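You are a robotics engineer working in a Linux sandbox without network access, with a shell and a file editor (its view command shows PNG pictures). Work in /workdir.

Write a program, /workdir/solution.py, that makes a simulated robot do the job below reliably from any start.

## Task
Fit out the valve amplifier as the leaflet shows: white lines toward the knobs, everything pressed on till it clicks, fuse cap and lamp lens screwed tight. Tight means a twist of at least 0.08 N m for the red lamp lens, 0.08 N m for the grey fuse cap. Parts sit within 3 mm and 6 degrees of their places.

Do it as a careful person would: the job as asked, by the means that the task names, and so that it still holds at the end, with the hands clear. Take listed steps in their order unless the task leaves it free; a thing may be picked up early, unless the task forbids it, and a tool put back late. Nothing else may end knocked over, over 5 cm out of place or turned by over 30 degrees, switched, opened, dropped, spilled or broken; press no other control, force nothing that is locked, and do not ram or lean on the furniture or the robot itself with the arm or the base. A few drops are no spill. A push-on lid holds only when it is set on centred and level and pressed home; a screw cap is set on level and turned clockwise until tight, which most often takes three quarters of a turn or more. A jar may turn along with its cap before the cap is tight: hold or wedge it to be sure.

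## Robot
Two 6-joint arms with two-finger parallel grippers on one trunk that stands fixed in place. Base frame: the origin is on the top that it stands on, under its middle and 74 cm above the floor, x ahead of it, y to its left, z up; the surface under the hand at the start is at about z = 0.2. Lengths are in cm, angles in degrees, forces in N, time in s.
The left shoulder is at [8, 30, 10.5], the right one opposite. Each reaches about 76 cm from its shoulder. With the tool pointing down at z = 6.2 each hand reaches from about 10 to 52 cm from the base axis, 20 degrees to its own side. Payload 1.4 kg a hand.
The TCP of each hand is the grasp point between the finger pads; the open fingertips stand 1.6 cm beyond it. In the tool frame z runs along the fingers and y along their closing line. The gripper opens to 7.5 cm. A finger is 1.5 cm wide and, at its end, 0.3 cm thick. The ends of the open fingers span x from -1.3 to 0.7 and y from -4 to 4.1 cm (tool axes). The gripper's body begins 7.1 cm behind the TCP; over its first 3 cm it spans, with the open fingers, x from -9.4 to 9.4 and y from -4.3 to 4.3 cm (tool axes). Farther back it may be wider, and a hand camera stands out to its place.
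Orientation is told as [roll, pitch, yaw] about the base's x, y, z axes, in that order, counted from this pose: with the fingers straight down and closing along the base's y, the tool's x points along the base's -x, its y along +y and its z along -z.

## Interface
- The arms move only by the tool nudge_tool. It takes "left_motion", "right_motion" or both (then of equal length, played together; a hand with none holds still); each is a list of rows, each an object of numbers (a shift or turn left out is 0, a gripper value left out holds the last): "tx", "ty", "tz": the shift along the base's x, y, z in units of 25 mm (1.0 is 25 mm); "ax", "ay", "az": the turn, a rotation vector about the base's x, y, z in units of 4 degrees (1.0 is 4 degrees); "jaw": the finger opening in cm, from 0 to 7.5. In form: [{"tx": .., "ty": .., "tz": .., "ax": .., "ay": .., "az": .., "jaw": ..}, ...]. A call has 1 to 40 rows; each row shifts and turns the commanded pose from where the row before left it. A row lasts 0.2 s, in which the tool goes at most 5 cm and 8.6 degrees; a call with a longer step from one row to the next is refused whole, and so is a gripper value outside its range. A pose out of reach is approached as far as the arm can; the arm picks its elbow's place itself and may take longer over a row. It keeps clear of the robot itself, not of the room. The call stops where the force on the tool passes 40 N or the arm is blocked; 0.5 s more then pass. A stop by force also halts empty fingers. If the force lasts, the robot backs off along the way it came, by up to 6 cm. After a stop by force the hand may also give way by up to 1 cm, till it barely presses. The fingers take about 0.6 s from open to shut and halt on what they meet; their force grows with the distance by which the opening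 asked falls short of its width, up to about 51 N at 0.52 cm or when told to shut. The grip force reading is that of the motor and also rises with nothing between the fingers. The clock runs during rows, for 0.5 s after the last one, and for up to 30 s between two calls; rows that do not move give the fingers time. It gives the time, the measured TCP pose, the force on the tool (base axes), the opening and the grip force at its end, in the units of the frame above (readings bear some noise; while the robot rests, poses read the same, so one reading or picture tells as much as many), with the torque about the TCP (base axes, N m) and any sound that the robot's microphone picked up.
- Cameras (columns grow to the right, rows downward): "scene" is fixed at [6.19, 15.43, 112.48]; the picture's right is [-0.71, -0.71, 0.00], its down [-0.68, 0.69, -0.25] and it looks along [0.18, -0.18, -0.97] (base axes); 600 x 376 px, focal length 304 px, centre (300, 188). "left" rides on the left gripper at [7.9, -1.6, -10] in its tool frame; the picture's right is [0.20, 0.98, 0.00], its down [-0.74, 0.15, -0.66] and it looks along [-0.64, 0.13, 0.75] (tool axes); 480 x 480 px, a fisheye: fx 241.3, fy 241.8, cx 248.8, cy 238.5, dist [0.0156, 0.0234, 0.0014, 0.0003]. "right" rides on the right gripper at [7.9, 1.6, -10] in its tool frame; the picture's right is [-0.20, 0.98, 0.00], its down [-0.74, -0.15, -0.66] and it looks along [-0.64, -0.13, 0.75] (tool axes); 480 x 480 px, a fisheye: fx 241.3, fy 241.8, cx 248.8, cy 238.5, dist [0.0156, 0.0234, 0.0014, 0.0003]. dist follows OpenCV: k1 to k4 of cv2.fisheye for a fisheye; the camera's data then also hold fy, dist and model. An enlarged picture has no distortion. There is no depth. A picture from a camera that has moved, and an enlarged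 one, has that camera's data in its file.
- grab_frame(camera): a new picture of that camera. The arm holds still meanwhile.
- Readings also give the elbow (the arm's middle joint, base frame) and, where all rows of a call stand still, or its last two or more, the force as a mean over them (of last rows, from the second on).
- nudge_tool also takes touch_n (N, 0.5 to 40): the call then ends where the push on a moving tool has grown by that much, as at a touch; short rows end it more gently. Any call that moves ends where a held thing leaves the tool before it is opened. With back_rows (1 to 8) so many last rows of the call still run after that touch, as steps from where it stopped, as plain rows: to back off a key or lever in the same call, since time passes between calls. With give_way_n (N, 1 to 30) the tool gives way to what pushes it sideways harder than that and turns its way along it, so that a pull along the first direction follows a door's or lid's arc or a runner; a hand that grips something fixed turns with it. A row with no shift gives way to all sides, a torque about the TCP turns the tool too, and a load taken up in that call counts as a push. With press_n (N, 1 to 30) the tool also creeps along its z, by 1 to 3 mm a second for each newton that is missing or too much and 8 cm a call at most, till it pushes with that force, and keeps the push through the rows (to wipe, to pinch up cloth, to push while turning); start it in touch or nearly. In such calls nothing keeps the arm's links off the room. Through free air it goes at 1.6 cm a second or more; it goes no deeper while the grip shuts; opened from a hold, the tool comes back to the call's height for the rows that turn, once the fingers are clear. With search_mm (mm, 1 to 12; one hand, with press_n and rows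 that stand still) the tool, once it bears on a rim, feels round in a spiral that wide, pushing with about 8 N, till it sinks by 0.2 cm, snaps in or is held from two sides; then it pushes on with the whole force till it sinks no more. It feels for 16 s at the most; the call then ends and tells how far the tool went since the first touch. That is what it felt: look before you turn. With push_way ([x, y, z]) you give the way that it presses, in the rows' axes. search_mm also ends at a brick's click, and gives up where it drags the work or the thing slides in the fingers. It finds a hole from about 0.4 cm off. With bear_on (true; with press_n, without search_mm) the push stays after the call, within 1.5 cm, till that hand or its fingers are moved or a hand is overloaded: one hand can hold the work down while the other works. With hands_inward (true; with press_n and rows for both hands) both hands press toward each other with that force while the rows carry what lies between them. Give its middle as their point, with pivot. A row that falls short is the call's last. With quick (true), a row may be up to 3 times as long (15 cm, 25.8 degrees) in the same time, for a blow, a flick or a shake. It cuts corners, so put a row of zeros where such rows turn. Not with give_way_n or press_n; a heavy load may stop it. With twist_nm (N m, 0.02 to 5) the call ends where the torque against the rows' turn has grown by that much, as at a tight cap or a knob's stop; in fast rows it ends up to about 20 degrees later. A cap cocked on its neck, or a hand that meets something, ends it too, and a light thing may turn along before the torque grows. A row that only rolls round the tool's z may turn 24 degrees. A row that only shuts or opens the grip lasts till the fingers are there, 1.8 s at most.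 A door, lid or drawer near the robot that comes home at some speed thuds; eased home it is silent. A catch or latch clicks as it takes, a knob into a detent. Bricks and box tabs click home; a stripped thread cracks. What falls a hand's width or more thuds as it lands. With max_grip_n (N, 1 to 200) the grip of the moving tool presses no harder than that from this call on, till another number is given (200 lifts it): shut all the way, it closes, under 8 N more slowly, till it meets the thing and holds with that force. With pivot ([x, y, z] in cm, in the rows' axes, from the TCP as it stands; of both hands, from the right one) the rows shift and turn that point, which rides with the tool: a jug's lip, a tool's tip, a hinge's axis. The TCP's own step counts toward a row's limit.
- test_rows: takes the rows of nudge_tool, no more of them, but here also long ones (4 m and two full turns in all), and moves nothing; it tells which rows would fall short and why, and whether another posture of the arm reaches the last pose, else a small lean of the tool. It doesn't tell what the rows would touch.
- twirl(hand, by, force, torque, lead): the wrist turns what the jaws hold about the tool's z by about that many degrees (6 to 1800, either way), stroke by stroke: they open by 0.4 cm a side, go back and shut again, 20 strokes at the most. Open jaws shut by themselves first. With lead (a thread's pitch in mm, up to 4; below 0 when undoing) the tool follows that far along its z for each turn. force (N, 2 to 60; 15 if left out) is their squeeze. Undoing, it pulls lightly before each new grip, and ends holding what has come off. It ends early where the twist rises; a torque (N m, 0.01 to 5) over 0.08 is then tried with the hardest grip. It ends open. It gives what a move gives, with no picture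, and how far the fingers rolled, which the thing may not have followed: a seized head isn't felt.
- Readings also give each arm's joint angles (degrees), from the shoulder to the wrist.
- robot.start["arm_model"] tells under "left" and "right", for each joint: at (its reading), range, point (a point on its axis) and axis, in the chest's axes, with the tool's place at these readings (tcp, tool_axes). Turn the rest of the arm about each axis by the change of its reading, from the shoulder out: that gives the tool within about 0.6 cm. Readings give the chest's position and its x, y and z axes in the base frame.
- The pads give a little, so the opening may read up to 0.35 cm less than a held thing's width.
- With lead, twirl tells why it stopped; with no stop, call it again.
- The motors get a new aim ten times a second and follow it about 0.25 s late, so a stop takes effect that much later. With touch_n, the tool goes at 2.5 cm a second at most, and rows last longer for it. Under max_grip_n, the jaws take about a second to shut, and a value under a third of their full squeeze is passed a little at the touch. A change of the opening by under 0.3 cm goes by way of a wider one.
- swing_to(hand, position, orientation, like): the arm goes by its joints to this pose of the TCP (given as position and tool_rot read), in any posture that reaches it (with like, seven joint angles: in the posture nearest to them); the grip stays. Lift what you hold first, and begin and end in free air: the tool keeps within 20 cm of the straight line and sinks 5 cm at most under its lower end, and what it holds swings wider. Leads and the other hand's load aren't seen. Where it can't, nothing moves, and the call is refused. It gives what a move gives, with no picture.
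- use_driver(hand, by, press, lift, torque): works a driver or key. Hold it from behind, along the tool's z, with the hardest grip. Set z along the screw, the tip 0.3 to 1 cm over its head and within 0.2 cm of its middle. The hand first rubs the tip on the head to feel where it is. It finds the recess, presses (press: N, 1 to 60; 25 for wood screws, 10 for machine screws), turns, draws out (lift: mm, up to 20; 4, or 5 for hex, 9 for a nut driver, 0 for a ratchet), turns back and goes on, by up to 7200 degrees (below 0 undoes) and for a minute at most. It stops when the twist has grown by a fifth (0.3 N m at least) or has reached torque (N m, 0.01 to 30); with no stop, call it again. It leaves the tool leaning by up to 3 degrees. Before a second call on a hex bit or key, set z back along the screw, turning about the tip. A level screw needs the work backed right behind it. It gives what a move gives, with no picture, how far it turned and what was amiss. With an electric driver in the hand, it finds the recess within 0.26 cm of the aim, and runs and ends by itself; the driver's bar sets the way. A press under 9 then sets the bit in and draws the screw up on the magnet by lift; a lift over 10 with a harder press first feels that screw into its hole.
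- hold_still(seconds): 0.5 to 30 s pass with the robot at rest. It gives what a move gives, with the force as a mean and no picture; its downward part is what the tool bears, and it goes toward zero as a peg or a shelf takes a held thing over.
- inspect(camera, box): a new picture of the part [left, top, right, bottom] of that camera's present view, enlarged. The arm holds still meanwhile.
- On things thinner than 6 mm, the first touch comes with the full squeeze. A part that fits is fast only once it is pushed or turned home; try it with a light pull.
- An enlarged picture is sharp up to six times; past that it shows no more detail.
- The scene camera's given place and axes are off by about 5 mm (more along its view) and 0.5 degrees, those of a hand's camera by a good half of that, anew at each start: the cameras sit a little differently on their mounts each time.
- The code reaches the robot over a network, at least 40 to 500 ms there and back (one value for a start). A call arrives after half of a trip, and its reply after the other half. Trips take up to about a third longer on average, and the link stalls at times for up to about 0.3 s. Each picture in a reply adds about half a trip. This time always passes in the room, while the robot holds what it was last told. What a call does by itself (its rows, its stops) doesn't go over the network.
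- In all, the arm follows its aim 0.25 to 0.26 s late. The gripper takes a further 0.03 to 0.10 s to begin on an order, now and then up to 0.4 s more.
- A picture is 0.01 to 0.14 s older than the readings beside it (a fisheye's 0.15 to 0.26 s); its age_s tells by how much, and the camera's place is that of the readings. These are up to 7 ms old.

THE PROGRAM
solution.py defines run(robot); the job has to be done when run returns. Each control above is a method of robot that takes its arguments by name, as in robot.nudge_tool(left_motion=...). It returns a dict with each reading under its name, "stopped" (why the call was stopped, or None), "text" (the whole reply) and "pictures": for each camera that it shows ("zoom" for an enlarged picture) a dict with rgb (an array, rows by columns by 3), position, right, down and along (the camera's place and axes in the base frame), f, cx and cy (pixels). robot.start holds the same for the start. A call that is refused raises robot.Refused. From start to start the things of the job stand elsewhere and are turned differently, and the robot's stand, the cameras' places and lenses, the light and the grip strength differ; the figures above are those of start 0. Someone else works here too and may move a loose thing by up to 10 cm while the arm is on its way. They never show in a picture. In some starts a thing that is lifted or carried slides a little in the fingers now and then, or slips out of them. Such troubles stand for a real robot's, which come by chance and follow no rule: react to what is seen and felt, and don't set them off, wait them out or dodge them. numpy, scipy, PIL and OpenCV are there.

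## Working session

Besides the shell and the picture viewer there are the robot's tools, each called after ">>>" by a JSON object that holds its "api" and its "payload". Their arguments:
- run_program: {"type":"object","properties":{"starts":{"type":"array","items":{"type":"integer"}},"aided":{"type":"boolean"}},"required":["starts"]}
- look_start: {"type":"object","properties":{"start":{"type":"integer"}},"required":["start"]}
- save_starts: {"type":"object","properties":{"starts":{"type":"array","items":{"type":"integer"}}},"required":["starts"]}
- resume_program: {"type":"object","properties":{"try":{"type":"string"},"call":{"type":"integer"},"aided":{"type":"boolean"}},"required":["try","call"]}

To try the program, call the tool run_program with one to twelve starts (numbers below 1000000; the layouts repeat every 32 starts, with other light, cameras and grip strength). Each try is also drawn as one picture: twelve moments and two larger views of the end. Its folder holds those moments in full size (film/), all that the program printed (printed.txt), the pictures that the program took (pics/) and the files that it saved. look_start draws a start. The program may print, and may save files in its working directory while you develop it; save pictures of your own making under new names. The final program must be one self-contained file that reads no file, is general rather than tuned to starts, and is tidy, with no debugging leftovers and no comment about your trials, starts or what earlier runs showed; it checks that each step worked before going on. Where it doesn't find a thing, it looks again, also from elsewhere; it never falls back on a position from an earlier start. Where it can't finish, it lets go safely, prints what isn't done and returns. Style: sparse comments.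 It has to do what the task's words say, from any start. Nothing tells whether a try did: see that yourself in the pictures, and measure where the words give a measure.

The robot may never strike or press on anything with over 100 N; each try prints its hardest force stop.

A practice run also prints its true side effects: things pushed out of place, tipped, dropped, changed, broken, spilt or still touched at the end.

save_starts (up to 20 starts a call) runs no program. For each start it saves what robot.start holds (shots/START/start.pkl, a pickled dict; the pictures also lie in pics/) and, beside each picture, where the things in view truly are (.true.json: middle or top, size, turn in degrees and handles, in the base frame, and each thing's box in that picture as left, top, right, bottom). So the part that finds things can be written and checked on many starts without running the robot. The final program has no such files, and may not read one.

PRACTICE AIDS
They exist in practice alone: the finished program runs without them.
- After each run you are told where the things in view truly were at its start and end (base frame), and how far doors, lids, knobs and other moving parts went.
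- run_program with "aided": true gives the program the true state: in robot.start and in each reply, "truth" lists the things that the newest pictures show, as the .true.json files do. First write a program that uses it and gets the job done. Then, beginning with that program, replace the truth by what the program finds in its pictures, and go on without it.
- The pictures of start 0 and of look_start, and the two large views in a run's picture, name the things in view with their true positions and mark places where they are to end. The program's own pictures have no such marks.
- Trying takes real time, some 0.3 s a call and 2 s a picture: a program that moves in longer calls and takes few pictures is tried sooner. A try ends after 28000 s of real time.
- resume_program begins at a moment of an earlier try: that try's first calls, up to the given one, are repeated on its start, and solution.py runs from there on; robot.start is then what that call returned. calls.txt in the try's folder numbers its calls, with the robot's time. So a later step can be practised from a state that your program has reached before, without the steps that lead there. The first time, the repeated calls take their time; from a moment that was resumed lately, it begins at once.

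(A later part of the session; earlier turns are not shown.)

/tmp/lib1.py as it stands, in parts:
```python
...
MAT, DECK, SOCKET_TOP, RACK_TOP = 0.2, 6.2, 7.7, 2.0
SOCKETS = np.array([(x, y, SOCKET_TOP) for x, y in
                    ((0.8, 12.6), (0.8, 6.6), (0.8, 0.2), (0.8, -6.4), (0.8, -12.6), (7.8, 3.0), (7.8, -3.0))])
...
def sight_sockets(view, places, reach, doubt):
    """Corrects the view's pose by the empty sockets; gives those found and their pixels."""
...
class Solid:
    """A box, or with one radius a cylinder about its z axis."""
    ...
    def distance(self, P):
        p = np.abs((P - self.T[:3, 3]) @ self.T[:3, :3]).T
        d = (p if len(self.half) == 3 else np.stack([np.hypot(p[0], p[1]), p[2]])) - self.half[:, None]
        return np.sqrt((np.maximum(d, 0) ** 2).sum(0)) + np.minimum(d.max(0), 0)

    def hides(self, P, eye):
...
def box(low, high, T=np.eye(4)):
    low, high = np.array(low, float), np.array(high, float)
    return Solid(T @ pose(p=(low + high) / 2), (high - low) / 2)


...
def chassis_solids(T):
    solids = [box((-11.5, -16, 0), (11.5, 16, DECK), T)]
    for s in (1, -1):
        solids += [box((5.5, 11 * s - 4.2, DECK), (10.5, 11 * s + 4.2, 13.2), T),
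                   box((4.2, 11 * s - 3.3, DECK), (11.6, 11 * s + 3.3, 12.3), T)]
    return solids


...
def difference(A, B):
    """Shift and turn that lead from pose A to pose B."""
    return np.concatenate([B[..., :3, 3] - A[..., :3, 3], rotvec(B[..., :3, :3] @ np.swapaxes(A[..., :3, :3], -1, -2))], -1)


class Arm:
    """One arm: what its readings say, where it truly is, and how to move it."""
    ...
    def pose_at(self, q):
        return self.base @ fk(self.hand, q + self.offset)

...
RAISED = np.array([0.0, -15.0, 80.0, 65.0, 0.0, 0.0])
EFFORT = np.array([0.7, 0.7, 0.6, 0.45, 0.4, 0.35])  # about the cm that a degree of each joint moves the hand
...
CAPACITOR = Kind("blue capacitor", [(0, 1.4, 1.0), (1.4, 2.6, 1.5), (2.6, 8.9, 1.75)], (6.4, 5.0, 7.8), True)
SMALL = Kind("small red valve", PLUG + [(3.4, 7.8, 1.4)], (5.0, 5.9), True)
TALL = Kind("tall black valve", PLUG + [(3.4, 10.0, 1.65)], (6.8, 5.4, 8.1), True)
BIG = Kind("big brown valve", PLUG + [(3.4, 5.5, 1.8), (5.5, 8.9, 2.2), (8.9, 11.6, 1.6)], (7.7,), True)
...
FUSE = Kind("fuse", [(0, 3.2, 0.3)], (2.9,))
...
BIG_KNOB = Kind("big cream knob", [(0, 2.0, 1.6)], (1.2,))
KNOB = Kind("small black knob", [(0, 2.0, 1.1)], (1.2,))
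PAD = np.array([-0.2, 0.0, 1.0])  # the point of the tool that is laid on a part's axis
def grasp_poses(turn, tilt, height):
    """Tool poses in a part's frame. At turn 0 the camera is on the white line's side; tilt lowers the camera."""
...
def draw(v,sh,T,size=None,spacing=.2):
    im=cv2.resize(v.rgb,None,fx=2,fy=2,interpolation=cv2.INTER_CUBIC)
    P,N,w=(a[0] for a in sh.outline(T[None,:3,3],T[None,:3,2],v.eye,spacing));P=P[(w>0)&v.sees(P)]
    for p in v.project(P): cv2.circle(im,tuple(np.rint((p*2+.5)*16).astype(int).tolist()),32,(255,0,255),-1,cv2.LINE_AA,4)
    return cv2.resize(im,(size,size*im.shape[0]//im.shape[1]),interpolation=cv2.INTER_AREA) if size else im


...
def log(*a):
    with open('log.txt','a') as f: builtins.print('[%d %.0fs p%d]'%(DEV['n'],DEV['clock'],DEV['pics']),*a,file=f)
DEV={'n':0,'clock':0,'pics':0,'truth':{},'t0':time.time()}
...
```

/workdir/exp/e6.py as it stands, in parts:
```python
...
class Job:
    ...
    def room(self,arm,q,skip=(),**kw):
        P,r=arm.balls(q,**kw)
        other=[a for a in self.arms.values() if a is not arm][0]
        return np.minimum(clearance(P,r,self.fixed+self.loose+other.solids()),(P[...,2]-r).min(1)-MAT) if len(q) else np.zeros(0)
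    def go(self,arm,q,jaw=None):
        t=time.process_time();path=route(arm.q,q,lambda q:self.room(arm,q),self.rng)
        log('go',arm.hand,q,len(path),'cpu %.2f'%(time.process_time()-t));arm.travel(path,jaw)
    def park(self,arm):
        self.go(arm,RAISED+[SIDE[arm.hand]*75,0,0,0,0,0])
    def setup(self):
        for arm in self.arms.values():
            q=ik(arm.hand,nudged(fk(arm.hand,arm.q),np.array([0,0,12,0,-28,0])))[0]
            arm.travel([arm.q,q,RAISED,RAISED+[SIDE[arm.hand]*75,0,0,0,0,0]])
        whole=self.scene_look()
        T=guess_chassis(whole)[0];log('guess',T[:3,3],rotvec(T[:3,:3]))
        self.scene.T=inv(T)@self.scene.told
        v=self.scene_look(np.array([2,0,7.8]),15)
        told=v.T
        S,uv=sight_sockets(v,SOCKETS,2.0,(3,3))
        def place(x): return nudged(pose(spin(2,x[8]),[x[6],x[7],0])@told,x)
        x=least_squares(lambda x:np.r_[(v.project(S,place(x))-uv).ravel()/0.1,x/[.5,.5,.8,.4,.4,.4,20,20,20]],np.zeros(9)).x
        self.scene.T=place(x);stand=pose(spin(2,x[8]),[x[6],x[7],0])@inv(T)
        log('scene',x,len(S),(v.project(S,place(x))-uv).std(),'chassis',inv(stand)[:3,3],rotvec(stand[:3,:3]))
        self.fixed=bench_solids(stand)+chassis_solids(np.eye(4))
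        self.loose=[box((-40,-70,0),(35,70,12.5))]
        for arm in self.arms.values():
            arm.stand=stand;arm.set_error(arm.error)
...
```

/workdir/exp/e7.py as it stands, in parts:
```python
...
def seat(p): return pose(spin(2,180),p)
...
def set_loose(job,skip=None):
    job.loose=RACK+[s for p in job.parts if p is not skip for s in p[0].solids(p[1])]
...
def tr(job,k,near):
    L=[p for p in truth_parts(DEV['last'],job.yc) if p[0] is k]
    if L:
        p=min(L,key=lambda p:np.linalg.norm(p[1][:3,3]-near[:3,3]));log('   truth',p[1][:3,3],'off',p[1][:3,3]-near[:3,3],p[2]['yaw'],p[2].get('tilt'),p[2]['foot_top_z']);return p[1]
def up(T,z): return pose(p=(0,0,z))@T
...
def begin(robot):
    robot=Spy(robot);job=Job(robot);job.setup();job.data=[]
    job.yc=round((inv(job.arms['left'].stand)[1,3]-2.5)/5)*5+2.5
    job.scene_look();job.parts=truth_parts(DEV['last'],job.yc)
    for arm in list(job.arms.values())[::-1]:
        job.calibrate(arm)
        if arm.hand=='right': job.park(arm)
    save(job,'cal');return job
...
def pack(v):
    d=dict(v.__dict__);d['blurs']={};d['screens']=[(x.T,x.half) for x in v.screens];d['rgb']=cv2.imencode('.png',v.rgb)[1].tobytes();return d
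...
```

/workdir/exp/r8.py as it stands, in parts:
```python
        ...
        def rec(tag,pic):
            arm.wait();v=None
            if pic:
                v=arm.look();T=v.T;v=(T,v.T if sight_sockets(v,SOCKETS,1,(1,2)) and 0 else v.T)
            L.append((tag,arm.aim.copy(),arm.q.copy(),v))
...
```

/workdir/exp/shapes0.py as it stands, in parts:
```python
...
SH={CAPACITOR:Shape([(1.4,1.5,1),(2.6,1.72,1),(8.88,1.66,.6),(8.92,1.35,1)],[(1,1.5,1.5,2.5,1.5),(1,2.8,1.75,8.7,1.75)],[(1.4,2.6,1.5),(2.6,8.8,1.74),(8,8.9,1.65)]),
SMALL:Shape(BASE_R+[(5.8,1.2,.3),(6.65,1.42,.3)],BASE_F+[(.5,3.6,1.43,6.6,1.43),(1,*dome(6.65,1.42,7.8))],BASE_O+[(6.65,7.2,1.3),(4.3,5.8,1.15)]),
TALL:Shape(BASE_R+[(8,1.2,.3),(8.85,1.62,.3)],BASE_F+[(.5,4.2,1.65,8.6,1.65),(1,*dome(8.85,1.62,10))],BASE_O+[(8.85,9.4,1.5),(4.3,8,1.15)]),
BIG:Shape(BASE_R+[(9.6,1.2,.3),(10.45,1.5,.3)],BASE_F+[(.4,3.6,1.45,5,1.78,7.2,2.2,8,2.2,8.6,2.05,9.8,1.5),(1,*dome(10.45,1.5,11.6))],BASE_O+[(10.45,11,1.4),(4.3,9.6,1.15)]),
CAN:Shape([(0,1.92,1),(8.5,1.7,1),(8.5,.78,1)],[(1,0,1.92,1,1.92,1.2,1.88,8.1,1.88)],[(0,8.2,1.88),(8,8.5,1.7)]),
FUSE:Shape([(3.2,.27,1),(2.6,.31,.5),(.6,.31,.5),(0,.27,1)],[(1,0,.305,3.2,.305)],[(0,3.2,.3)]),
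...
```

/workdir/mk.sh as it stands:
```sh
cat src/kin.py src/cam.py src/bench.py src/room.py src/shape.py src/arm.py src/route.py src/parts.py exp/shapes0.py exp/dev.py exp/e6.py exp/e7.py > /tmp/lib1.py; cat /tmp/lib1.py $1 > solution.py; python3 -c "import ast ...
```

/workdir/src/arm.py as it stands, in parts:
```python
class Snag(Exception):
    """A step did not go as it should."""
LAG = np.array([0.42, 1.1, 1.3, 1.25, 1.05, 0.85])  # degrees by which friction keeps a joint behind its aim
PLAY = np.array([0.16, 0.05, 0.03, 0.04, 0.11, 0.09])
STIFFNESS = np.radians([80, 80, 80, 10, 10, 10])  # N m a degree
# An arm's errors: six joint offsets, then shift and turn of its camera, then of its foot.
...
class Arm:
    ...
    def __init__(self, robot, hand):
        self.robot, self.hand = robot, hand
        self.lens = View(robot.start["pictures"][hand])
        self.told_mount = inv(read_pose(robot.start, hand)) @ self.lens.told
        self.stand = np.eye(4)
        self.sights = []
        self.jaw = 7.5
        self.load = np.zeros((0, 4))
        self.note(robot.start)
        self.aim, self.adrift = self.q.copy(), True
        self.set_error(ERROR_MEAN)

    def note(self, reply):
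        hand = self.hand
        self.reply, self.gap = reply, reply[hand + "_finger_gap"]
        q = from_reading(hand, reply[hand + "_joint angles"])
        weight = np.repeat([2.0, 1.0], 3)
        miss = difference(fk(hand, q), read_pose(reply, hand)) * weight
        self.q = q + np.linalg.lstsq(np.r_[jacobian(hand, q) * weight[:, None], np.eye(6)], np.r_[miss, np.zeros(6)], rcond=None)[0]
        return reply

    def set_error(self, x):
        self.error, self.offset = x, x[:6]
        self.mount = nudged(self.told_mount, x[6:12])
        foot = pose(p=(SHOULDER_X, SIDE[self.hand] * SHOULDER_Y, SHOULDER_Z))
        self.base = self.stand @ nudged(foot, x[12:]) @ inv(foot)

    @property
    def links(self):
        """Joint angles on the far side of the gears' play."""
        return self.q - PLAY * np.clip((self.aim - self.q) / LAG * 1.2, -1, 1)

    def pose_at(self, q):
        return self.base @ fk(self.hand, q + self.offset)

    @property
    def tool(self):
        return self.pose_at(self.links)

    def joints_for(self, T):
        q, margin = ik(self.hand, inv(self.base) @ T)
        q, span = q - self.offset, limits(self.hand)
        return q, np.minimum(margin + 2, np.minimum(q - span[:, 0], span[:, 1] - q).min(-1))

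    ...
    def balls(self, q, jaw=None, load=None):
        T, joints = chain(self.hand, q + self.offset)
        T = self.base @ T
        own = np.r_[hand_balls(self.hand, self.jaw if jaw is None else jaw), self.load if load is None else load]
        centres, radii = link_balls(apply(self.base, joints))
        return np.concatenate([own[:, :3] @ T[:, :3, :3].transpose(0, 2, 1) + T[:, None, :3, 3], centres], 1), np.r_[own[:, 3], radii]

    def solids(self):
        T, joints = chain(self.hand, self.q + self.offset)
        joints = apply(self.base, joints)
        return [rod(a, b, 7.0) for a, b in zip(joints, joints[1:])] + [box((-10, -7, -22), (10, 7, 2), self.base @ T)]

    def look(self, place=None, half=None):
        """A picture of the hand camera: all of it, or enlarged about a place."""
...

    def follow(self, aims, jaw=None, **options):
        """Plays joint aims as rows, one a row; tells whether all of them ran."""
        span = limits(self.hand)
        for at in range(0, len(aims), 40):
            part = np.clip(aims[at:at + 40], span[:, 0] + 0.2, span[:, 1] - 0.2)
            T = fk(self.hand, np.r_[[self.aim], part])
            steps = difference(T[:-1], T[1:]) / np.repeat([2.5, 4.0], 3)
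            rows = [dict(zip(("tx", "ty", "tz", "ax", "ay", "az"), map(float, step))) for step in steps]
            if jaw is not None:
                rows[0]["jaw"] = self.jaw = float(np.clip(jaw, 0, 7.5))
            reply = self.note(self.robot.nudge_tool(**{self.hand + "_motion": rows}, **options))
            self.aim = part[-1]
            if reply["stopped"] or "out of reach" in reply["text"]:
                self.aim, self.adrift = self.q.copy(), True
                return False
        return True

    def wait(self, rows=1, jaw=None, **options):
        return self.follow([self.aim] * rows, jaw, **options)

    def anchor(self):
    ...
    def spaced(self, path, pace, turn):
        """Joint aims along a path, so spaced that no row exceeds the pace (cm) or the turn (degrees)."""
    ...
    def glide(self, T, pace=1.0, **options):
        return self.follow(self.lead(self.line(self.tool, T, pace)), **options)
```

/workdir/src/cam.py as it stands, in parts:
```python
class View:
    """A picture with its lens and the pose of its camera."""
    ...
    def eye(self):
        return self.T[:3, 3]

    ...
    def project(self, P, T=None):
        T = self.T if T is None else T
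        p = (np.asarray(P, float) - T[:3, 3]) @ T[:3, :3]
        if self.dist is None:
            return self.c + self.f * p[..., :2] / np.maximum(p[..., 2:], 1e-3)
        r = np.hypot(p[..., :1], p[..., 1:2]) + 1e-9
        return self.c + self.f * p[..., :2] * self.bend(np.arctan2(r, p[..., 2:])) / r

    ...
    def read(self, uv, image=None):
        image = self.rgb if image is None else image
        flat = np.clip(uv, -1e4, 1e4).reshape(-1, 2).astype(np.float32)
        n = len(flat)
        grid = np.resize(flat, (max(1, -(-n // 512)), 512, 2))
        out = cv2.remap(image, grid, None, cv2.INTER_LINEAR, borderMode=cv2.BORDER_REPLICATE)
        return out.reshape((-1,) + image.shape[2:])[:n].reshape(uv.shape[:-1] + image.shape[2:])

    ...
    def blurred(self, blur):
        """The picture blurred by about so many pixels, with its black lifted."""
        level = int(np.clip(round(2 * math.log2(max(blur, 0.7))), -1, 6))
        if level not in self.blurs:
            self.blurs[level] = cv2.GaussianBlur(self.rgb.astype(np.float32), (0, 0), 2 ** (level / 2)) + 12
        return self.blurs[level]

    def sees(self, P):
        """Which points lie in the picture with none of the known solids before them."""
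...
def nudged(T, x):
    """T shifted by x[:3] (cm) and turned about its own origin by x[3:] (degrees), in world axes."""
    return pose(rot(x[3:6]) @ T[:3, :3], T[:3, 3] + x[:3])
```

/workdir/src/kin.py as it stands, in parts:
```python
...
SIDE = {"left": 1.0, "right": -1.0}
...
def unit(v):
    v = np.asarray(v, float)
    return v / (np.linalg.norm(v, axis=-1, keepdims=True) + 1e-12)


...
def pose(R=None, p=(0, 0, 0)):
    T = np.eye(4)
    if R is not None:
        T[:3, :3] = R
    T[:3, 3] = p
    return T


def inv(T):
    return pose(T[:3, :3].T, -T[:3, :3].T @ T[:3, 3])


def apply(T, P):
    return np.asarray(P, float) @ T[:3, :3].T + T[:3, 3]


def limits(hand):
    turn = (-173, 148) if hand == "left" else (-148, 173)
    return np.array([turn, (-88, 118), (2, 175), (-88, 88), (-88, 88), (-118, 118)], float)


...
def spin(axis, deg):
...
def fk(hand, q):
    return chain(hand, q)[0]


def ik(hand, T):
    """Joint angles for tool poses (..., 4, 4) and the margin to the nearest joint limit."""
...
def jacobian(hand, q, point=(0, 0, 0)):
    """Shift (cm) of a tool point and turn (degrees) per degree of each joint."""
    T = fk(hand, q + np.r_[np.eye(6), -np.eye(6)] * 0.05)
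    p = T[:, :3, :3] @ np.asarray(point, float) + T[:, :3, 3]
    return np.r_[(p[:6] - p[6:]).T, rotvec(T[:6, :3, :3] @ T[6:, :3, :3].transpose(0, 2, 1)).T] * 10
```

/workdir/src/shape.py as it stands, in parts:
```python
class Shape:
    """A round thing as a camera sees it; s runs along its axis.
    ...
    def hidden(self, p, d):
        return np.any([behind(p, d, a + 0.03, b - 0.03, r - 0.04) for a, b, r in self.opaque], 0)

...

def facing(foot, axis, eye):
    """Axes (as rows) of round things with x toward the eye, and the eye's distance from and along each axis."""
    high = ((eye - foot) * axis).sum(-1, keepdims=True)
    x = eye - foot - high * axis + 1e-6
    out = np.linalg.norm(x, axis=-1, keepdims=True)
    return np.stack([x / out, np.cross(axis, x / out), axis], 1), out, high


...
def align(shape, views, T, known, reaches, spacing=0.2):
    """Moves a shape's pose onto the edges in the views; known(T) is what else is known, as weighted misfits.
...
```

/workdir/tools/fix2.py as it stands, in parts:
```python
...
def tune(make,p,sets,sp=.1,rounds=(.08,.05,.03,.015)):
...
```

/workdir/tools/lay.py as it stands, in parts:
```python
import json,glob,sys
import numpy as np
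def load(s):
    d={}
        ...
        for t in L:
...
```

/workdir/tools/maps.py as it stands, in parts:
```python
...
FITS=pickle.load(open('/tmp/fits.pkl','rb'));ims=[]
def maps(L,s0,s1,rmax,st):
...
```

View /tmp/a.png

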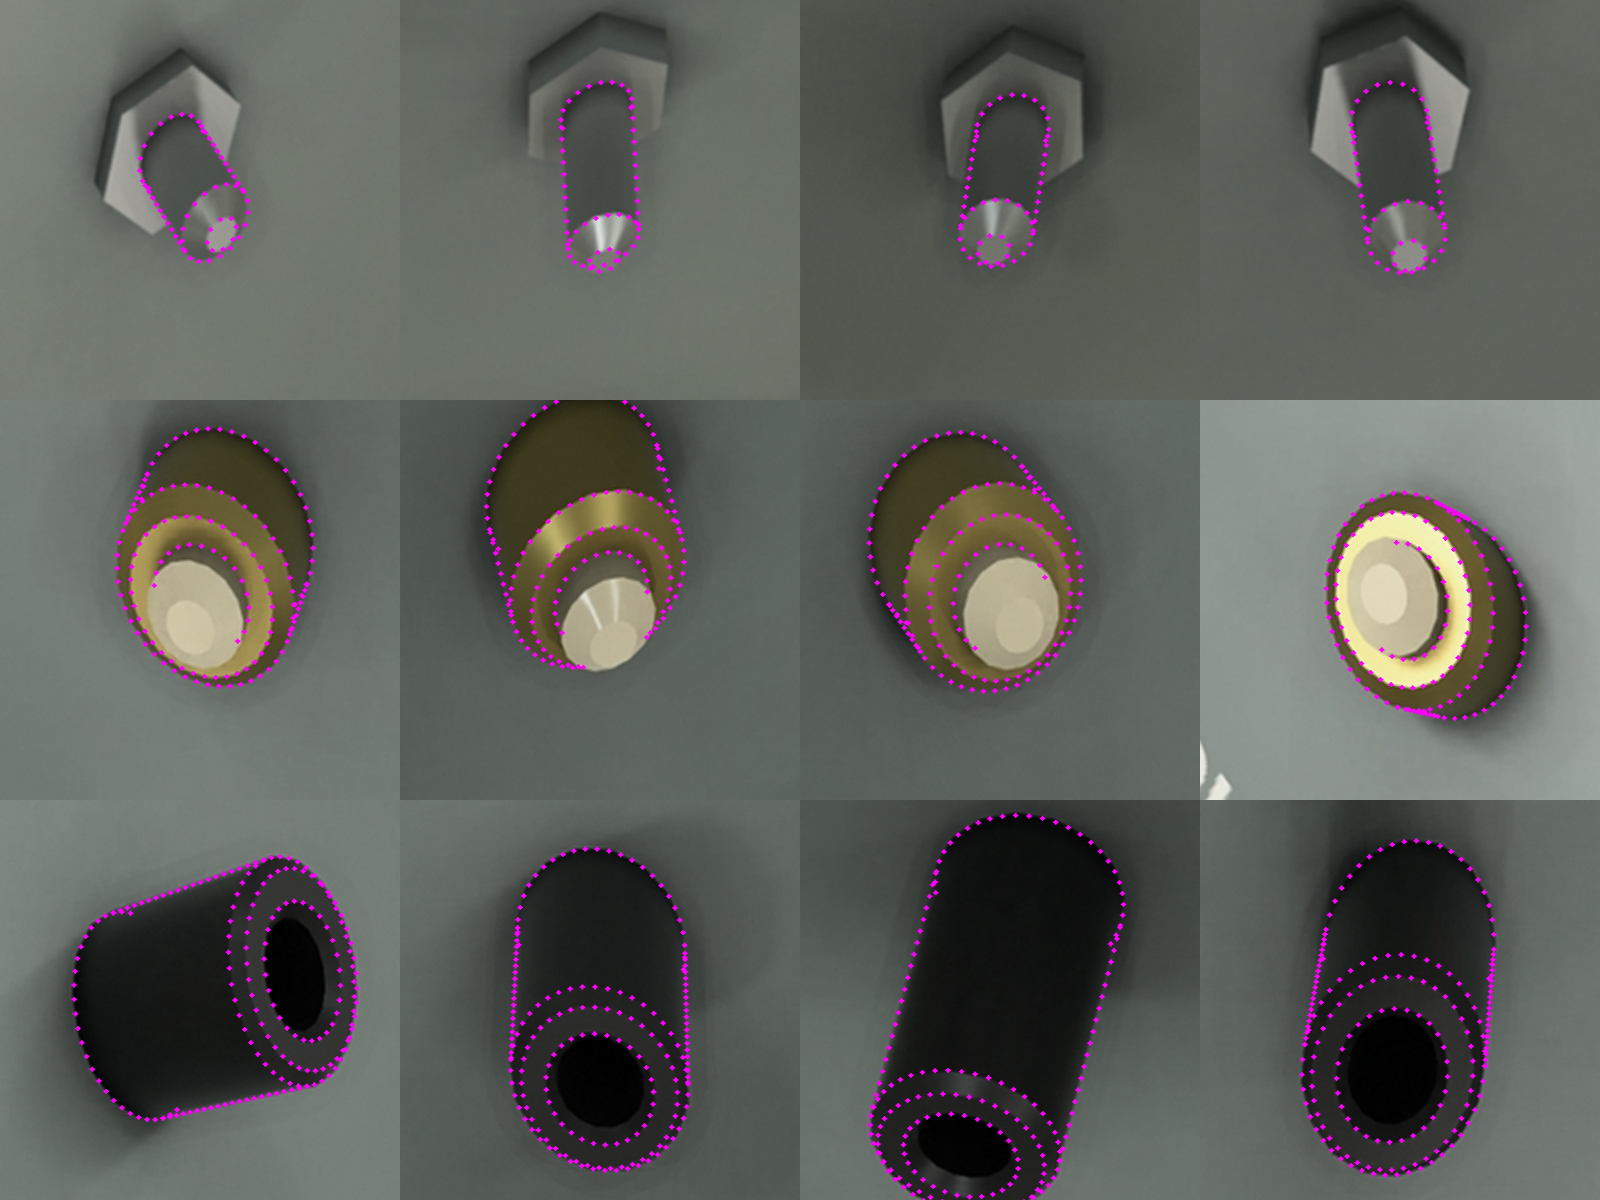

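```bash
cd /workdir; python3 - <<'E'
s=open('src/shape.py').read()
s=s.replace('''

def facing(foot''','''

class Cluster:
    """Several shapes that stand at fixed offsets from one foot."""

    def __init__(self, members):
        self.members = members

    def outline(self, foot, axis, eye, spacing):
        outlines = [shape.outline(foot + offset, axis, eye, spacing) for shape, offset in self.members]
        return [np.concatenate(each, 1) for each in zip(*outlines)]


def near(T, shift, turn):
    """What is known of a pose that lies within about so many cm and degrees of T."""
    doubt = np.r_[np.broadcast_to(shift, 3), np.broadcast_to(turn, 3)]
    return lambda X: difference(T, X) / doubt


def facing(foot''',1)
s+='''

def white_line(kind, views, T):
    """The turn about its axis that brings a pose's x onto the part's white line, or None."""
    low, high, radius = kind.line
    angle, s = np.meshgrid(np.radians(np.arange(360)), np.linspace(low, high, 24), indexing="ij")
    p = np.stack([radius * np.cos(angle), radius * np.sin(angle), s])
    P, half = apply(T, np.moveaxis(p, 0, -1)), round(math.degrees(0.18 / radius))
    best, turn = 0.0, None
    for view in views:
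        d = apply(inv(T), view.eye)[:, None, None] - p
        square = (d[0] * p[0] + d[1] * p[1]) / np.hypot(d[0], d[1]) / radius
        seen = (square > 0.25) & ~kind.shape.hidden(p, d) & view.sees(P)
        tone = np.log(view.read(view.project(P), view.blurred(0.7)).min(-1))
        rise = (np.roll(tone, -4, 0) - np.roll(tone, 4, 0)) * (np.roll(seen, -4, 0) & np.roll(seen, 4, 0))
        rise = rise.sum(1) / np.maximum((rise != 0).sum(1), 5)
        score = np.sqrt(np.maximum(np.roll(rise, half), 0) * np.maximum(-np.roll(rise, -half), 0))
        top = score.argmax()
        if score[top] > 0.4 and score[top] * square[top, 0] > best:
            around = np.arange(-5, 6)
            pull = np.maximum(score[(top + around) % 360] - 0.6 * score[top], 0)
            best, turn = score[top] * square[top, 0], (top + pull @ around / pull.sum() + 180) % 360 - 180
    return turn
'''
open('src/shape.py','w').write(s)
open('exp/shapes0.py','a').write('''
for k in SH: k.shape=SH[k];k.line=(1.65,3.15,1.53)
CAPACITOR.line=(3.2,8.3,1.78)
''')
E
sh mk.sh exp/r8.py; cat > /tmp/t.py <<'E'
import sys,glob,json;sys.path[:0]=['/tmp','tools']
from maps import *
from fix2 import tune
KN={k.name:k for k in SH}
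for name,T0,V,t in FITS:
    k=KN[name]
    if not k.keyed: continue
    o=[]
    for v in map(unpack,V):
        v.doubt=.001;T=align(k.shape,[v],T0,near(T0,.1,.3),(.3,.1))[0];a=white_line(k,[v],T);e=apply(inv(T),v.eye)
        o+=['%s(eye %d,el %d)'%(None if a is None else round(a,1),math.degrees(math.atan2(e[1],e[0])),math.degrees(math.asin(unit(e)[2])))]
    print(name,t.get('tilt'),o)
def loadpic(f):
    d=json.load(open(f[:-4]+'.json'));d['rgb']=cv2.imread(f)[...,::-1].copy();return View(d)
sets=[]
for d,o,p in pickle.load(open('/tmp/bobs.pkl','rb'))[::2]:
    a=Arm.__new__(Arm);a.__dict__.update(d)
    for f,q in list({x[3]:x[0] for x in o}.items())[:4]:
        v=loadpic(f);v.T=pose(p=(-.7,0,-.1))@a.pose_at(q)@a.mount;v.doubt=.001
        if sight_sockets(v,SOCKETS,1.5,(1,2)):
            T=pose(p=SOCKETS[np.argmin(np.linalg.norm(SOCKETS-v.eye,axis=1))]);sets.append(([v],T,near(T,.002,.01)))
tune(lambda a,b,r,r2:Shape([(a,r,1),(b,r,1),(0,r2,1)],[(1,a,r,b,r)],[(a,b,r),(b,0,r2)]),(-1.5,-.15,1.68,1.5),sets[:10])
cv2.imwrite('/tmp/a.png',maps([(s[0][0],s[1],None) for s in sets],-2,.5,2,.013)[...,::-1])
E
python3 /tmp/t.py | cut -c1-150
```

```text
blue capacitor 90 ['None(eye -158,el 19)', 'None(eye -165,el -40)']
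blue capacitor 0 ['None(eye -130,el 56)', 'None(eye 54,el 75)']
small red valve 0 ['None(eye 110,el 55)', '1.0(eye -32,el 74)']
small red valve 0 ['None(eye 120,el 61)', '-0.8(eye 25,el 54)']
big brown valve 0 ['1.3(eye -52,el 57)', '-0.6(eye 33,el 51)']
big brown valve 84 ['None(eye 159,el 20)', 'None(eye -154,el -18)']
tall black valve 0 ['-0.6(eye 37,el 62)', '-0.1(eye -54,el 52)']
blue capacitor 66 ['None(eye -158,el 28)', '-162.3(eye -156,el -7)']
blue capacitor 90 ['None(eye 168,el -4)', 'None(eye 125,el 15)']
small red valve 63 ['-170.9(eye -172,el 19)', 'None(eye -141,el 59)']
small red valve 0 ['None(eye -98,el 57)', 'None(eye 54,el 71)']
big brown valve 84 ['166.3(eye 161,el 17)', 'None(eye 153,el 61)']
big brown valve 0 ['None(eye -66,el 61)', '-0.0(eye 11,el 47)']
tall black valve 90 ['-100.4(eye -158,el 17)', 'None(eye 150,el -11)']
blue capacitor 0 ['None(eye 116,el 58)', '-1.0(eye 30,el 57)']
blue capacitor 90 ['None(eye -165,el -4)', 'None(eye 136,el 0)']
small red valve 0 ['None(eye -144,el 61)', '1.4(eye -43,el 55)']
small red valve 0 ['-0.1(eye 21,el 58)', 'None(eye -121,el 73)']
big brown valve 84 ['None(eye 176,el 7)', 'None(eye 131,el 38)']
big brown valve 0 ['None(eye -66,el 62)', '-0.4(eye 33,el 59)']
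tall black valve 14 ['None(eye -179,el 49)', 'None(eye -99,el 75)']
[-1.64 -0.11  1.61  1.57] 0.60 [array([ 0.8, 12.6,  7.7]), array([ 0.8, 12.6,  7.7]), array([ 0.8, 12.6,  7.7]), array([ 0.8, -6.4,  7.7]), array([ 0.
```

View /tmp/a.png

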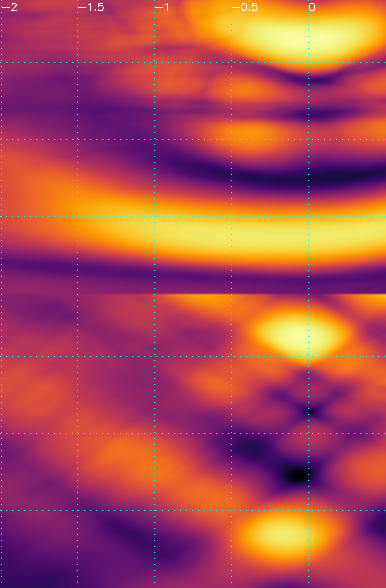

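```bash
cd /workdir; python3 - <<'E'
s=open('src/arm.py').read()
s=s.replace("PLAY = np.array([0.16, 0.05, 0.03, 0.04, 0.11, 0.09])","PLAY = np.array([0.135, 0.04, 0.03, 0.04, 0.1, 0.09])")
s=s.replace("""        self.note(robot.start)
        self.aim""","""        self.links, self.stick = np.zeros(6), np.array([LAG, LAG])
        self.note(robot.start)
        self.aim""")
s=s.replace("""rcond=None)[0]
        return reply""","""rcond=None)[0]
        self.links = np.clip(self.links, self.q - PLAY, self.q + PLAY)  # the angles beyond the gears' play
        return reply""")
a=s.index('    @property\n    def links');b=s.index('    def pose_at')
s=s[:a]+s[b:]
a=s.index('    def follow(');b=s.index('    def wait(')
s=s[:a]+'''    def follow(self, aims, jaw=None, **options):
        """Plays joint aims as rows; tells whether all of them ran."""
        span = limits(self.hand)
        aims = self.spaced([self.aim] + list(np.clip(aims, span[:, 0] + 0.2, span[:, 1] - 0.2)), 4.8, 8.4)
        for at in range(0, len(aims), 40):
            part = np.r_[[self.aim], aims[at:at + 40]]
            T = fk(self.hand, part)
            steps = difference(T[:-1], T[1:]) / np.repeat([2.5, 4.0], 3)
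            rows = [dict(zip(("tx", "ty", "tz", "ax", "ay", "az"), map(float, step))) for step in steps]
            if jaw is not None:
                rows[0]["jaw"] = self.jaw = float(np.clip(jaw, 0, 7.5))
            reply = self.note(self.robot.nudge_tool(**{self.hand + "_motion": rows}, **options))
            self.aim = part[-1]
            self.links = np.where(np.ptp(part, axis=0) > 4, self.q - np.clip(self.aim - self.q, -PLAY, PLAY), self.links)
            if reply["stopped"] or "out of reach" in reply["text"]:
                self.aim, self.adrift = self.q.copy(), True
                return False
        return True

'''+s[b:]
s+='''
    def pulse(self, want):
        """Overcomes the friction of some joints for a moment, so that they slip by about the wanted degrees."""
        way, before = np.sign(want), self.q
        side = (want > 0).astype(int), np.arange(6)
        kick = self.stick[side] + np.minimum(1.3 * np.abs(want), np.abs(want) + 0.2)
        easy = (self.stick[1] - self.stick[0]) / 2
        rest = before + np.where(way == 0, np.clip(self.aim - before, easy - 0.5 * LAG, easy + 0.5 * LAG), easy + want + 0.2 * way * LAG)
        if not self.follow([np.where(way == 0, rest, before + way * kick), rest]):
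            raise Snag("the %s arm was stopped" % self.hand)
        went = way * (self.q - before)
        change = np.where(went < 0.03, 0.16 * LAG + 0.6 * np.abs(want), 0.7 * (np.abs(want) - went))
        self.stick[side] = np.clip(self.stick[side] + np.abs(way) * np.clip(change, -0.4 * LAG, 0.5 * LAG), -0.3 * LAG, 3 * LAG)

    def home_in(self, T, point, slack, tries=14):
        """Works the tool toward a pose till its point is within the slack: (aside, up, tilt, turn)."""
        slack = np.array(slack, float)[[0, 0, 1, 2, 2, 3]]
        for left in range(tries, -1, -1):
            miss = difference(self.tool @ pose(p=point), T @ pose(p=point)) / slack
            worst = max(np.hypot(*miss[:2]), abs(miss[2]), np.hypot(*miss[3:5]), abs(miss[5]))
            if worst < 1 + 0.08 * (tries - left) or not left:
                return worst
            J = jacobian(self.hand, self.links + self.offset, point)
            J = np.kron(np.eye(2), self.base[:3, :3]) @ J / slack[:, None]
            steps = np.linalg.pinv(J * CHOICES[:, None]) @ miss * CHOICES
            scatter = ((0.07 + 0.3 * np.abs(steps)) ** 2 * CHOICES) @ (J ** 2).sum(0) + 0.02 * CHOICES.sum(1)
            want = steps[np.argmin(((steps @ J.T - miss) ** 2).sum(1) + 0.35 * scatter)]
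            self.pulse(np.where(want == 0, 0, want + self.links + np.sign(want) * PLAY - self.q))

    def yielding(self, point, force):
        """How far the aims must lie from the joints for a point of the tool to push with a force."""
        J = jacobian(self.hand, self.links + self.offset, point)[:3]
        return np.degrees(J.T @ self.base[:3, :3].T @ force / 100) / STIFFNESS

    def fingers(self):
        """Boxes about the fingers, as far as they hide things from a camera."""
        T, y = self.tool, self.gap / 2 - 0.05
        return [Solid(T @ pose(p=(x, side * (y + thick), z)), (wide, thick, long)) for side in (1, -1) for x, z, wide, thick, long in
                ((-0.4, 1.1, 1.15, 0.3, 0.6), (-1.3, -0.5, 2.05, 0.65, 1.0), (-3.2, -4.3, 4.0, 1.5, 2.8))]
'''
s=s.replace("STIFFNESS = np","CHOICES = np.array([[k >> j & 1 for j in range(6)] for k in range(1, 64)])\nSTIFFNESS = np")
open('src/arm.py','w').write(s)
s=open('exp/e6.py').read()
s=s.replace("q=ik(arm.hand,nudged(fk(arm.hand,arm.q),np.array([0,0,12,0,-28,0])))[0]","q,m=ik(arm.hand,np.array([nudged(fk(arm.hand,arm.q),np.array([0,0,12,0,-t,0])) for t in range(20,65,5)]));q=q[np.argmax(np.minimum(m,3))]")
open('exp/e6.py','w').write(s)
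E
cat > exp/e8.py <<'E'

HOLE=Shape([(0,.16,.6)],[],[(-2,-1,.01)])
SOCKET=Cluster([(Shape([(-1.5,1.65,.4),(-.12,1.65,.7),(0,1.53,.7),(0,.43,1)],[(.7,-1.5,1.65,-.12,1.65)],[(-1.5,-.12,1.65),(-.2,0,1.53)]),np.zeros(3))]+[(HOLE,.875*spin(2,22.5+45*k)[:,0]) for k in range(8)])
SHAFT=Shape([(.2,.3,1),(1.33,.3,1),(1.5,.13,1)],[(1,.2,.3,1.33,.3)],[(0,1.33,.3)])
LAMP=Shape([(0,.75,1),(.92,.75,1),(1.08,.6,1),(1.08,.4,1)],[(1,0,.75,.92,.75)],[(0,.92,.75),(.9,1.08,.6),(1,1.35,.4)])
HOLDER=Shape([(0,.73,1),(2.1,.73,1),(2.2,.65,.4),(2.2,.45,.4),(2.1,.35,1)],[(1,0,.73,2.1,.73)],[(0,2.1,.73)])
FRONT=np.array([(-6.75,y,DECK) for y in (11.75,5.65,.1,-6.15,-12.2)])
def vantage(job,arm,place,dist,want=None,weight=3.0,hide=None,N=20000):
    rng=job.rng
    d=unit(rng.normal(size=(N*14,3)));d=d[(d@arm.mount[:3,2]>.73)&(d[:,0]>-.33)];N=len(d)
    to=unit(rng.normal(size=(N,3)));to[:,2]=abs(to[:,2]);far=dist*rng.uniform(.9,2.4,N)
    def fr(z):
        x=unit(np.cross(z,rng.normal(size=(N,3))));return np.stack([x,np.cross(z,x),z],-1)
    R=fr(-to)@fr(d).transpose(0,2,1);eye=place+to*far[:,None]
    T=np.zeros((N,4,4));T[:,3,3]=1;T[:,:3,:3]=R;T[:,:3,3]=eye-R@arm.mount[:3,3]
    q,m=arm.joints_for(T)
    cost=weight*want(to)+far/dist+np.linalg.norm((q-arm.q)*EFFORT,axis=1)/100+100*(m<5)
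    order=np.argsort(cost)[:2000];order=order[cost[order]<50]
    for s in hide or []:
        for o in ((0,0,0),(0,0,1.5)):
            if len(order): order=order[~s.hides(eye[order],place+o)]
    for k in range(0,len(order),100):
        i=order[k:k+100];ok=job.room(arm,q[i])>3
        if ok.any(): i=i[ok][0];return q[i],cost[i],to[i],far[i]
def plan(job,part,goal,lift,hands=('left','right'),tilts=np.arange(0,61,5),like=20):
    k,P=part[:2];set_loose(job,part);best=None
    tu,ti,he=[a.ravel() for a in np.meshgrid(np.arange(-180,180,10.),tilts,k.grips[:1])];G=grasp_poses(tu,ti,he)
    for h in hands:
        arm=job.arms[h];jaw=min(7.5,2*k.radius+2.4);other=job.arms['left' if h=='right' else 'right'];sv=other.q;other.q=RAISED+[SIDE[other.hand]*75,0,0,0,0,0]
        def ev(T,up,**kw):
            q,m=arm.joints_for(T);m=np.minimum(m,arm.joints_for(pose(p=(0,0,up))@T)[1]);c=np.full(len(q),1e3);ok=m>3
            r=job.room(arm,q[ok],jaw=jaw,load=np.zeros((0,4)));c[ok]=np.where(r>0.05,abs(ti[ok]-like)/20+np.maximum(0,20-m[ok])/10+np.abs(q[ok,4])/40+np.abs(q[ok,5])/200+np.maximum(0,1-r),1e3);return c
        a=ev(P@G,3);b=ev(goal@G,lift);other.q=sv
        if k.keyed: c=a+b+1e3*(abs(tu)>60);i=j=c.argmin();c=c[i]
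        else: c=a[:,None]+b[None]+1e3*(ti[:,None]!=ti[None]);i,j=np.unravel_index(c.argmin(),c.shape);c=c[i,j]
        if best is None or c<best[0]: best=(c,arm,G[i],goal@G[j]@inv(G[i]),jaw,tu[i],ti[i])
    log('plan',k.name,best[0],best[1].hand,best[5:])
    if best[0]>900: raise KeyError
    return best[1:5]
def home(arm,T,point,slack):
    n=DEV['n'];w=arm.home_in(T,point,slack);log('  home',DEV['n']-n,'%.1f'%w,difference(T@pose(p=point),arm.tool@pose(p=point)))
def register(v,shape,place,extra):
    keep=v.screens;v.screens=keep+extra;v.doubt=.001;T0=pose(p=place)
    T,sh=align(shape,[v],T0,near(T0,.15,.01),(.6,.3,.1),.1);v.screens=keep;v.doubt=.01
    v.T=pose(p=place-T[:3,3])@v.T;return T[:3,3]-place,round(sh,2)
class X: pass
def state(x,tag):
    r=x.arm.reply;h=x.arm.hand;d=difference(x.goal,x.arm.tool@x.held)
    log(' ',tag,d,'F',r[h+'_ft_force'],'M',r[h+'_moment'],'gap',x.arm.gap,'lag',x.arm.aim-x.arm.q);x.job.rec.append((tag,h,x.arm.aim.copy(),x.arm.q.copy(),r[h+'_ft_force'],r[h+'_moment']));return d
def measure(x,tag,own=True,side=True,adopt=True,loose=(.3,3)):
    arm,k,job=x.arm,x.k,x.job;P=arm.tool@x.held;V=[];tl=arm.tool
    pad=apply(inv(x.held),PAD);base=near(P@pose(p=pad),*loose)
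    kn=lambda T:base(T@pose(p=pad))
    sc=arm.fingers()+job.loose[1:]*0+chassis_solids(np.eye(4))[1:]
    if own: V.append(arm.look(apply(P,(0,0,min(k.length,8)*.35-.5)),min(k.length,8)*.3+2.2))
    if side and x.side: V.append(x.other.look(apply(P,(0,0,k.length*.3)),k.length*.35+2.5))
    t=tr(job,k,x.goal);raw=[]
    for v,n in zip(V,['own']*own+['side']):
        v.screens=sc;raw.append(pack(v));o=register(v,x.shape,x.place,k.solids(P))
        T,sh=align(k.shape,[v],P,kn,(.8,.3,.1),.1);a=white_line(k,[v],T) if k.keyed else None
        log('   ',n,'target',*o,'part',difference(x.goal,T@pose(spin(2,a or 0))),'%.2f'%sh,a is not None)
    T,sh=align(k.shape,V,P,kn,(.8,.3,.1),.1);a=white_line(k,V,T) if k.keyed else None;T=T@pose(spin(2,a or 0))
    log('  ',tag,'BOTH',difference(x.goal,T),'%.2f'%sh,'vs belief',difference(P,T))
    for v,n in zip(V,'ab'): cv2.imwrite('m%03d%s.png'%(DEV['n'],n),draw(v,k.shape,T)[...,::-1])
    job.data.append((k.name,tag,raw,P,T,tl,arm.gap,arm.hand,x.place,t));pickle.dump((job.data,job.rec),open('data.pkl','wb'))
    if adopt: x.held=inv(tl)@T
def fetch(job,part,goal,entry,shape,place,**kw):
    k,P=part[:2];x=X();x.job,x.k,x.part,x.shape,x.place,x.entry=job,k,part,shape,place,entry
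    arm,G,goal,jaw=plan(job,part,goal,entry+1,**kw);x.arm,x.goal=arm,goal;x.other=[a for a in job.arms.values() if a is not arm][0]
    if abs(x.other.q[0]-SIDE[x.other.hand]*75)>5: job.park(x.other)
    set_loose(job);T=P@G
    pre=T@pose(p=(0,0,-(k.length-k.grips[0]+2.5)))
    if arm.joints_for(pre)[1]<1: pre=up(T,3)
    job.go(arm,arm.joints_for(pre)[0],jaw);arm.glide(T);home(arm,T,PAD,(.1,.15,1.5,2))
    arm.wait(4,0,max_grip_n=200);T2=arm.tool
    c=apply(inv(T2)@P,(0,0,k.grips[0]));x.held=inv(inv(P)@T2@pose(p=(0,c[1],0)))
    arm.glide(up(T2,3),.7);set_loose(job,part)
    arm.load=np.c_[apply(x.held,k.balls[:,:3]),k.balls[:,3]]
    job.go(arm,arm.joints_for(up(goal,entry+1.5)@inv(x.held))[0]);home(arm,up(goal,entry+.7)@inv(x.held),x.held[:3,3],(.2,.25,2,2))
    e=unit(((arm.tool@arm.mount)[:3,3]-place)*[1,1,0]);tip=goal[:3,3]+[0,0,entry]
    o=vantage(job,x.other,tip,22,lambda d:abs(unit(d*[1,1,0])@e)**2*2+abs(d[:,2]-.5),hide=arm.fingers()+[box((-10,-5,-22),(11,5,-6),arm.tool)]+[s for s in job.fixed+job.loose if s.distance(tip[None])[0]>.6])
    log(' side',o);x.side=o is not None
    if x.side: job.go(x.other,o[0]);x.other.wait()
    return x
def line_up(x,off=(0,0,0),yaw=0,h=.45):
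    home(x.arm,pose(p=off)@up(x.goal,x.entry+h)@pose(spin(2,yaw))@inv(x.held),x.held[:3,3],(.04,.15,1,1))
def peck(x,depth=.3):
    arm=x.arm;J=jacobian(arm.hand,arm.q+arm.offset,x.held[:3,3]);dz=(arm.tool@x.held)[2,3]-(x.goal[2,3]+x.entry-depth)
    dq=-dz/J[2,1];e=np.eye(6)[1];a=arm.aim*(1-e)+e*(arm.q+arm.stick[1])
    arm.follow([a+e*dq*f for f in np.linspace(0,1,int(dz/.12)+2)]);return state(x,'peck')
def press(x,forces):
    arm=x.arm
    for F in forces:
        P=arm.tool@x.held;z=max(P[2,3]-x.goal[2,3]-.3,-.5)
        q=arm.joints_for(up(x.goal,z)@inv(x.held))[0]+(arm.stick[1]-arm.stick[0])/2
        arm.follow(np.linspace(arm.aim,q+arm.yielding(x.held[:3,3],np.array([0,0,-F])),4)[1:]);state(x,'press%d'%F)
        if 'click' in arm.reply['text']: return True
def relax(x):
    arm=x.arm;arm.follow(np.linspace(arm.aim,arm.q+(arm.stick[1]-arm.stick[0])/2,4)[1:]);state(x,'relax')
def leave(x):
    arm,k=x.arm,x.k;arm.wait(3,arm.gap+1.5);arm.load=np.zeros((0,4))
    T=arm.tool@pose(p=(0,0,-(k.length-k.grips[0]+2)))
    arm.glide(T if arm.joints_for(T)[1]>0 else up(arm.tool,2));arm.wait()
    arm.look(apply(x.goal,(0,0,k.length*.4)),k.length*.3+2);T=tr(x.job,k,x.goal);x.part[1]=x.goal if T is None else T;set_loose(x.job)
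def start(robot):
    job=begin(robot);job.rec=[];return job
def loose_ones(job,k): return [p for p in job.parts if p[0] is k and p[2].get('tilt',0)<8 and p[1][2,3]<3]
E
sed -i 's|exp/e7.py >|exp/e7.py exp/e8.py >|' mk.sh
cat > exp/r9.py <<'E'

def run(robot):
    job=start(robot)
    L=[(CAPACITOR,6),(SMALL,0),(BIG,2),(TALL,4)] if job.yc==-2.5 else [(SMALL,1),(FUSE,4),(KNOB,2),(BIG_KNOB,0)]
    for k,si in L:
      for part in loose_ones(job,k):
        try:
            if k.keyed: x=fetch(job,part,seat(SOCKETS[si]-[0,0,1.4]),1.4,SOCKET,SOCKETS[si])
            elif k is FUSE: x=fetch(job,part,seat(FRONT[si]+[0,0,.2]),2.0,HOLDER,FRONT[si])
            else: x=fetch(job,part,seat(FRONT[si]+[0,0,.25]),1.25,SHAFT,FRONT[si])
            measure(x,'hover');line_up(x);measure(x,'lined',loose=(.1,.5));line_up(x);state(x,'lined')
            peck(x);measure(x,'pecked',adopt=False,loose=(.2,2));ok=press(x,(3,5,8));measure(x,'p8',adopt=False,loose=(.2,2))
            ok=ok or press(x,(11,14,18,22,26));relax(x);measure(x,'end',adopt=False);leave(x);break
        except KeyError: pass
        except Snag: log(traceback.format_exc());return
E
sh mk.sh exp/r9.py; python3 tools/lay.py | tail -31 | grep -E "^(8|21|12|17|0) "
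```

```text
0 None B(39,30,L94) B(56,24,L92) K(40,-41) C(38,22) C(52,33) cap(47,-32) lens(19,-16) can(31,-36) can(33,-43) k(24,-28) k(42,-31) r(6,15) r(52,17) T(45,16)
8 -2.5 B(45,27) B(43,34,L165) K(29,-22) C(13,11) C(32,20) cap(18,-10) lens(19,-21) can(22,-32) can(60,-30) k(40,-31) k(11,-12) r(53,22) r(35,34) T(28,38,L-7)
12 -2.5 B(9,14,L-127) B(38,20) K(40,-32) C(18,11) C(25,32) cap(40,-23) lens(12,0) can(41,-45) can(27,-26) k(20,-25) k(35,-26) r(42,35,L-179) r(32,36) T(54,26,L77)
17 -7.5 B(45,22) B(13,9,L48) K(30,-37) C(47,31,L35) C(17,20) cap(50,-42) lens(19,-35) can(22,-43) can(51,-34) k(32,-29) k(15,-13) r(32,30) r(14,-5) T(45,16)
21 -7.5 B(45,22) B(53,19,L120) K(44,-35) C(18,26) C(62,28) cap(20,-16) lens(26,-32) can(15,-24) can(34,-31) k(22,-38) k(26,-27) r(15,12,L-93) r(7,9,L-11) T(15,4,L14)
```

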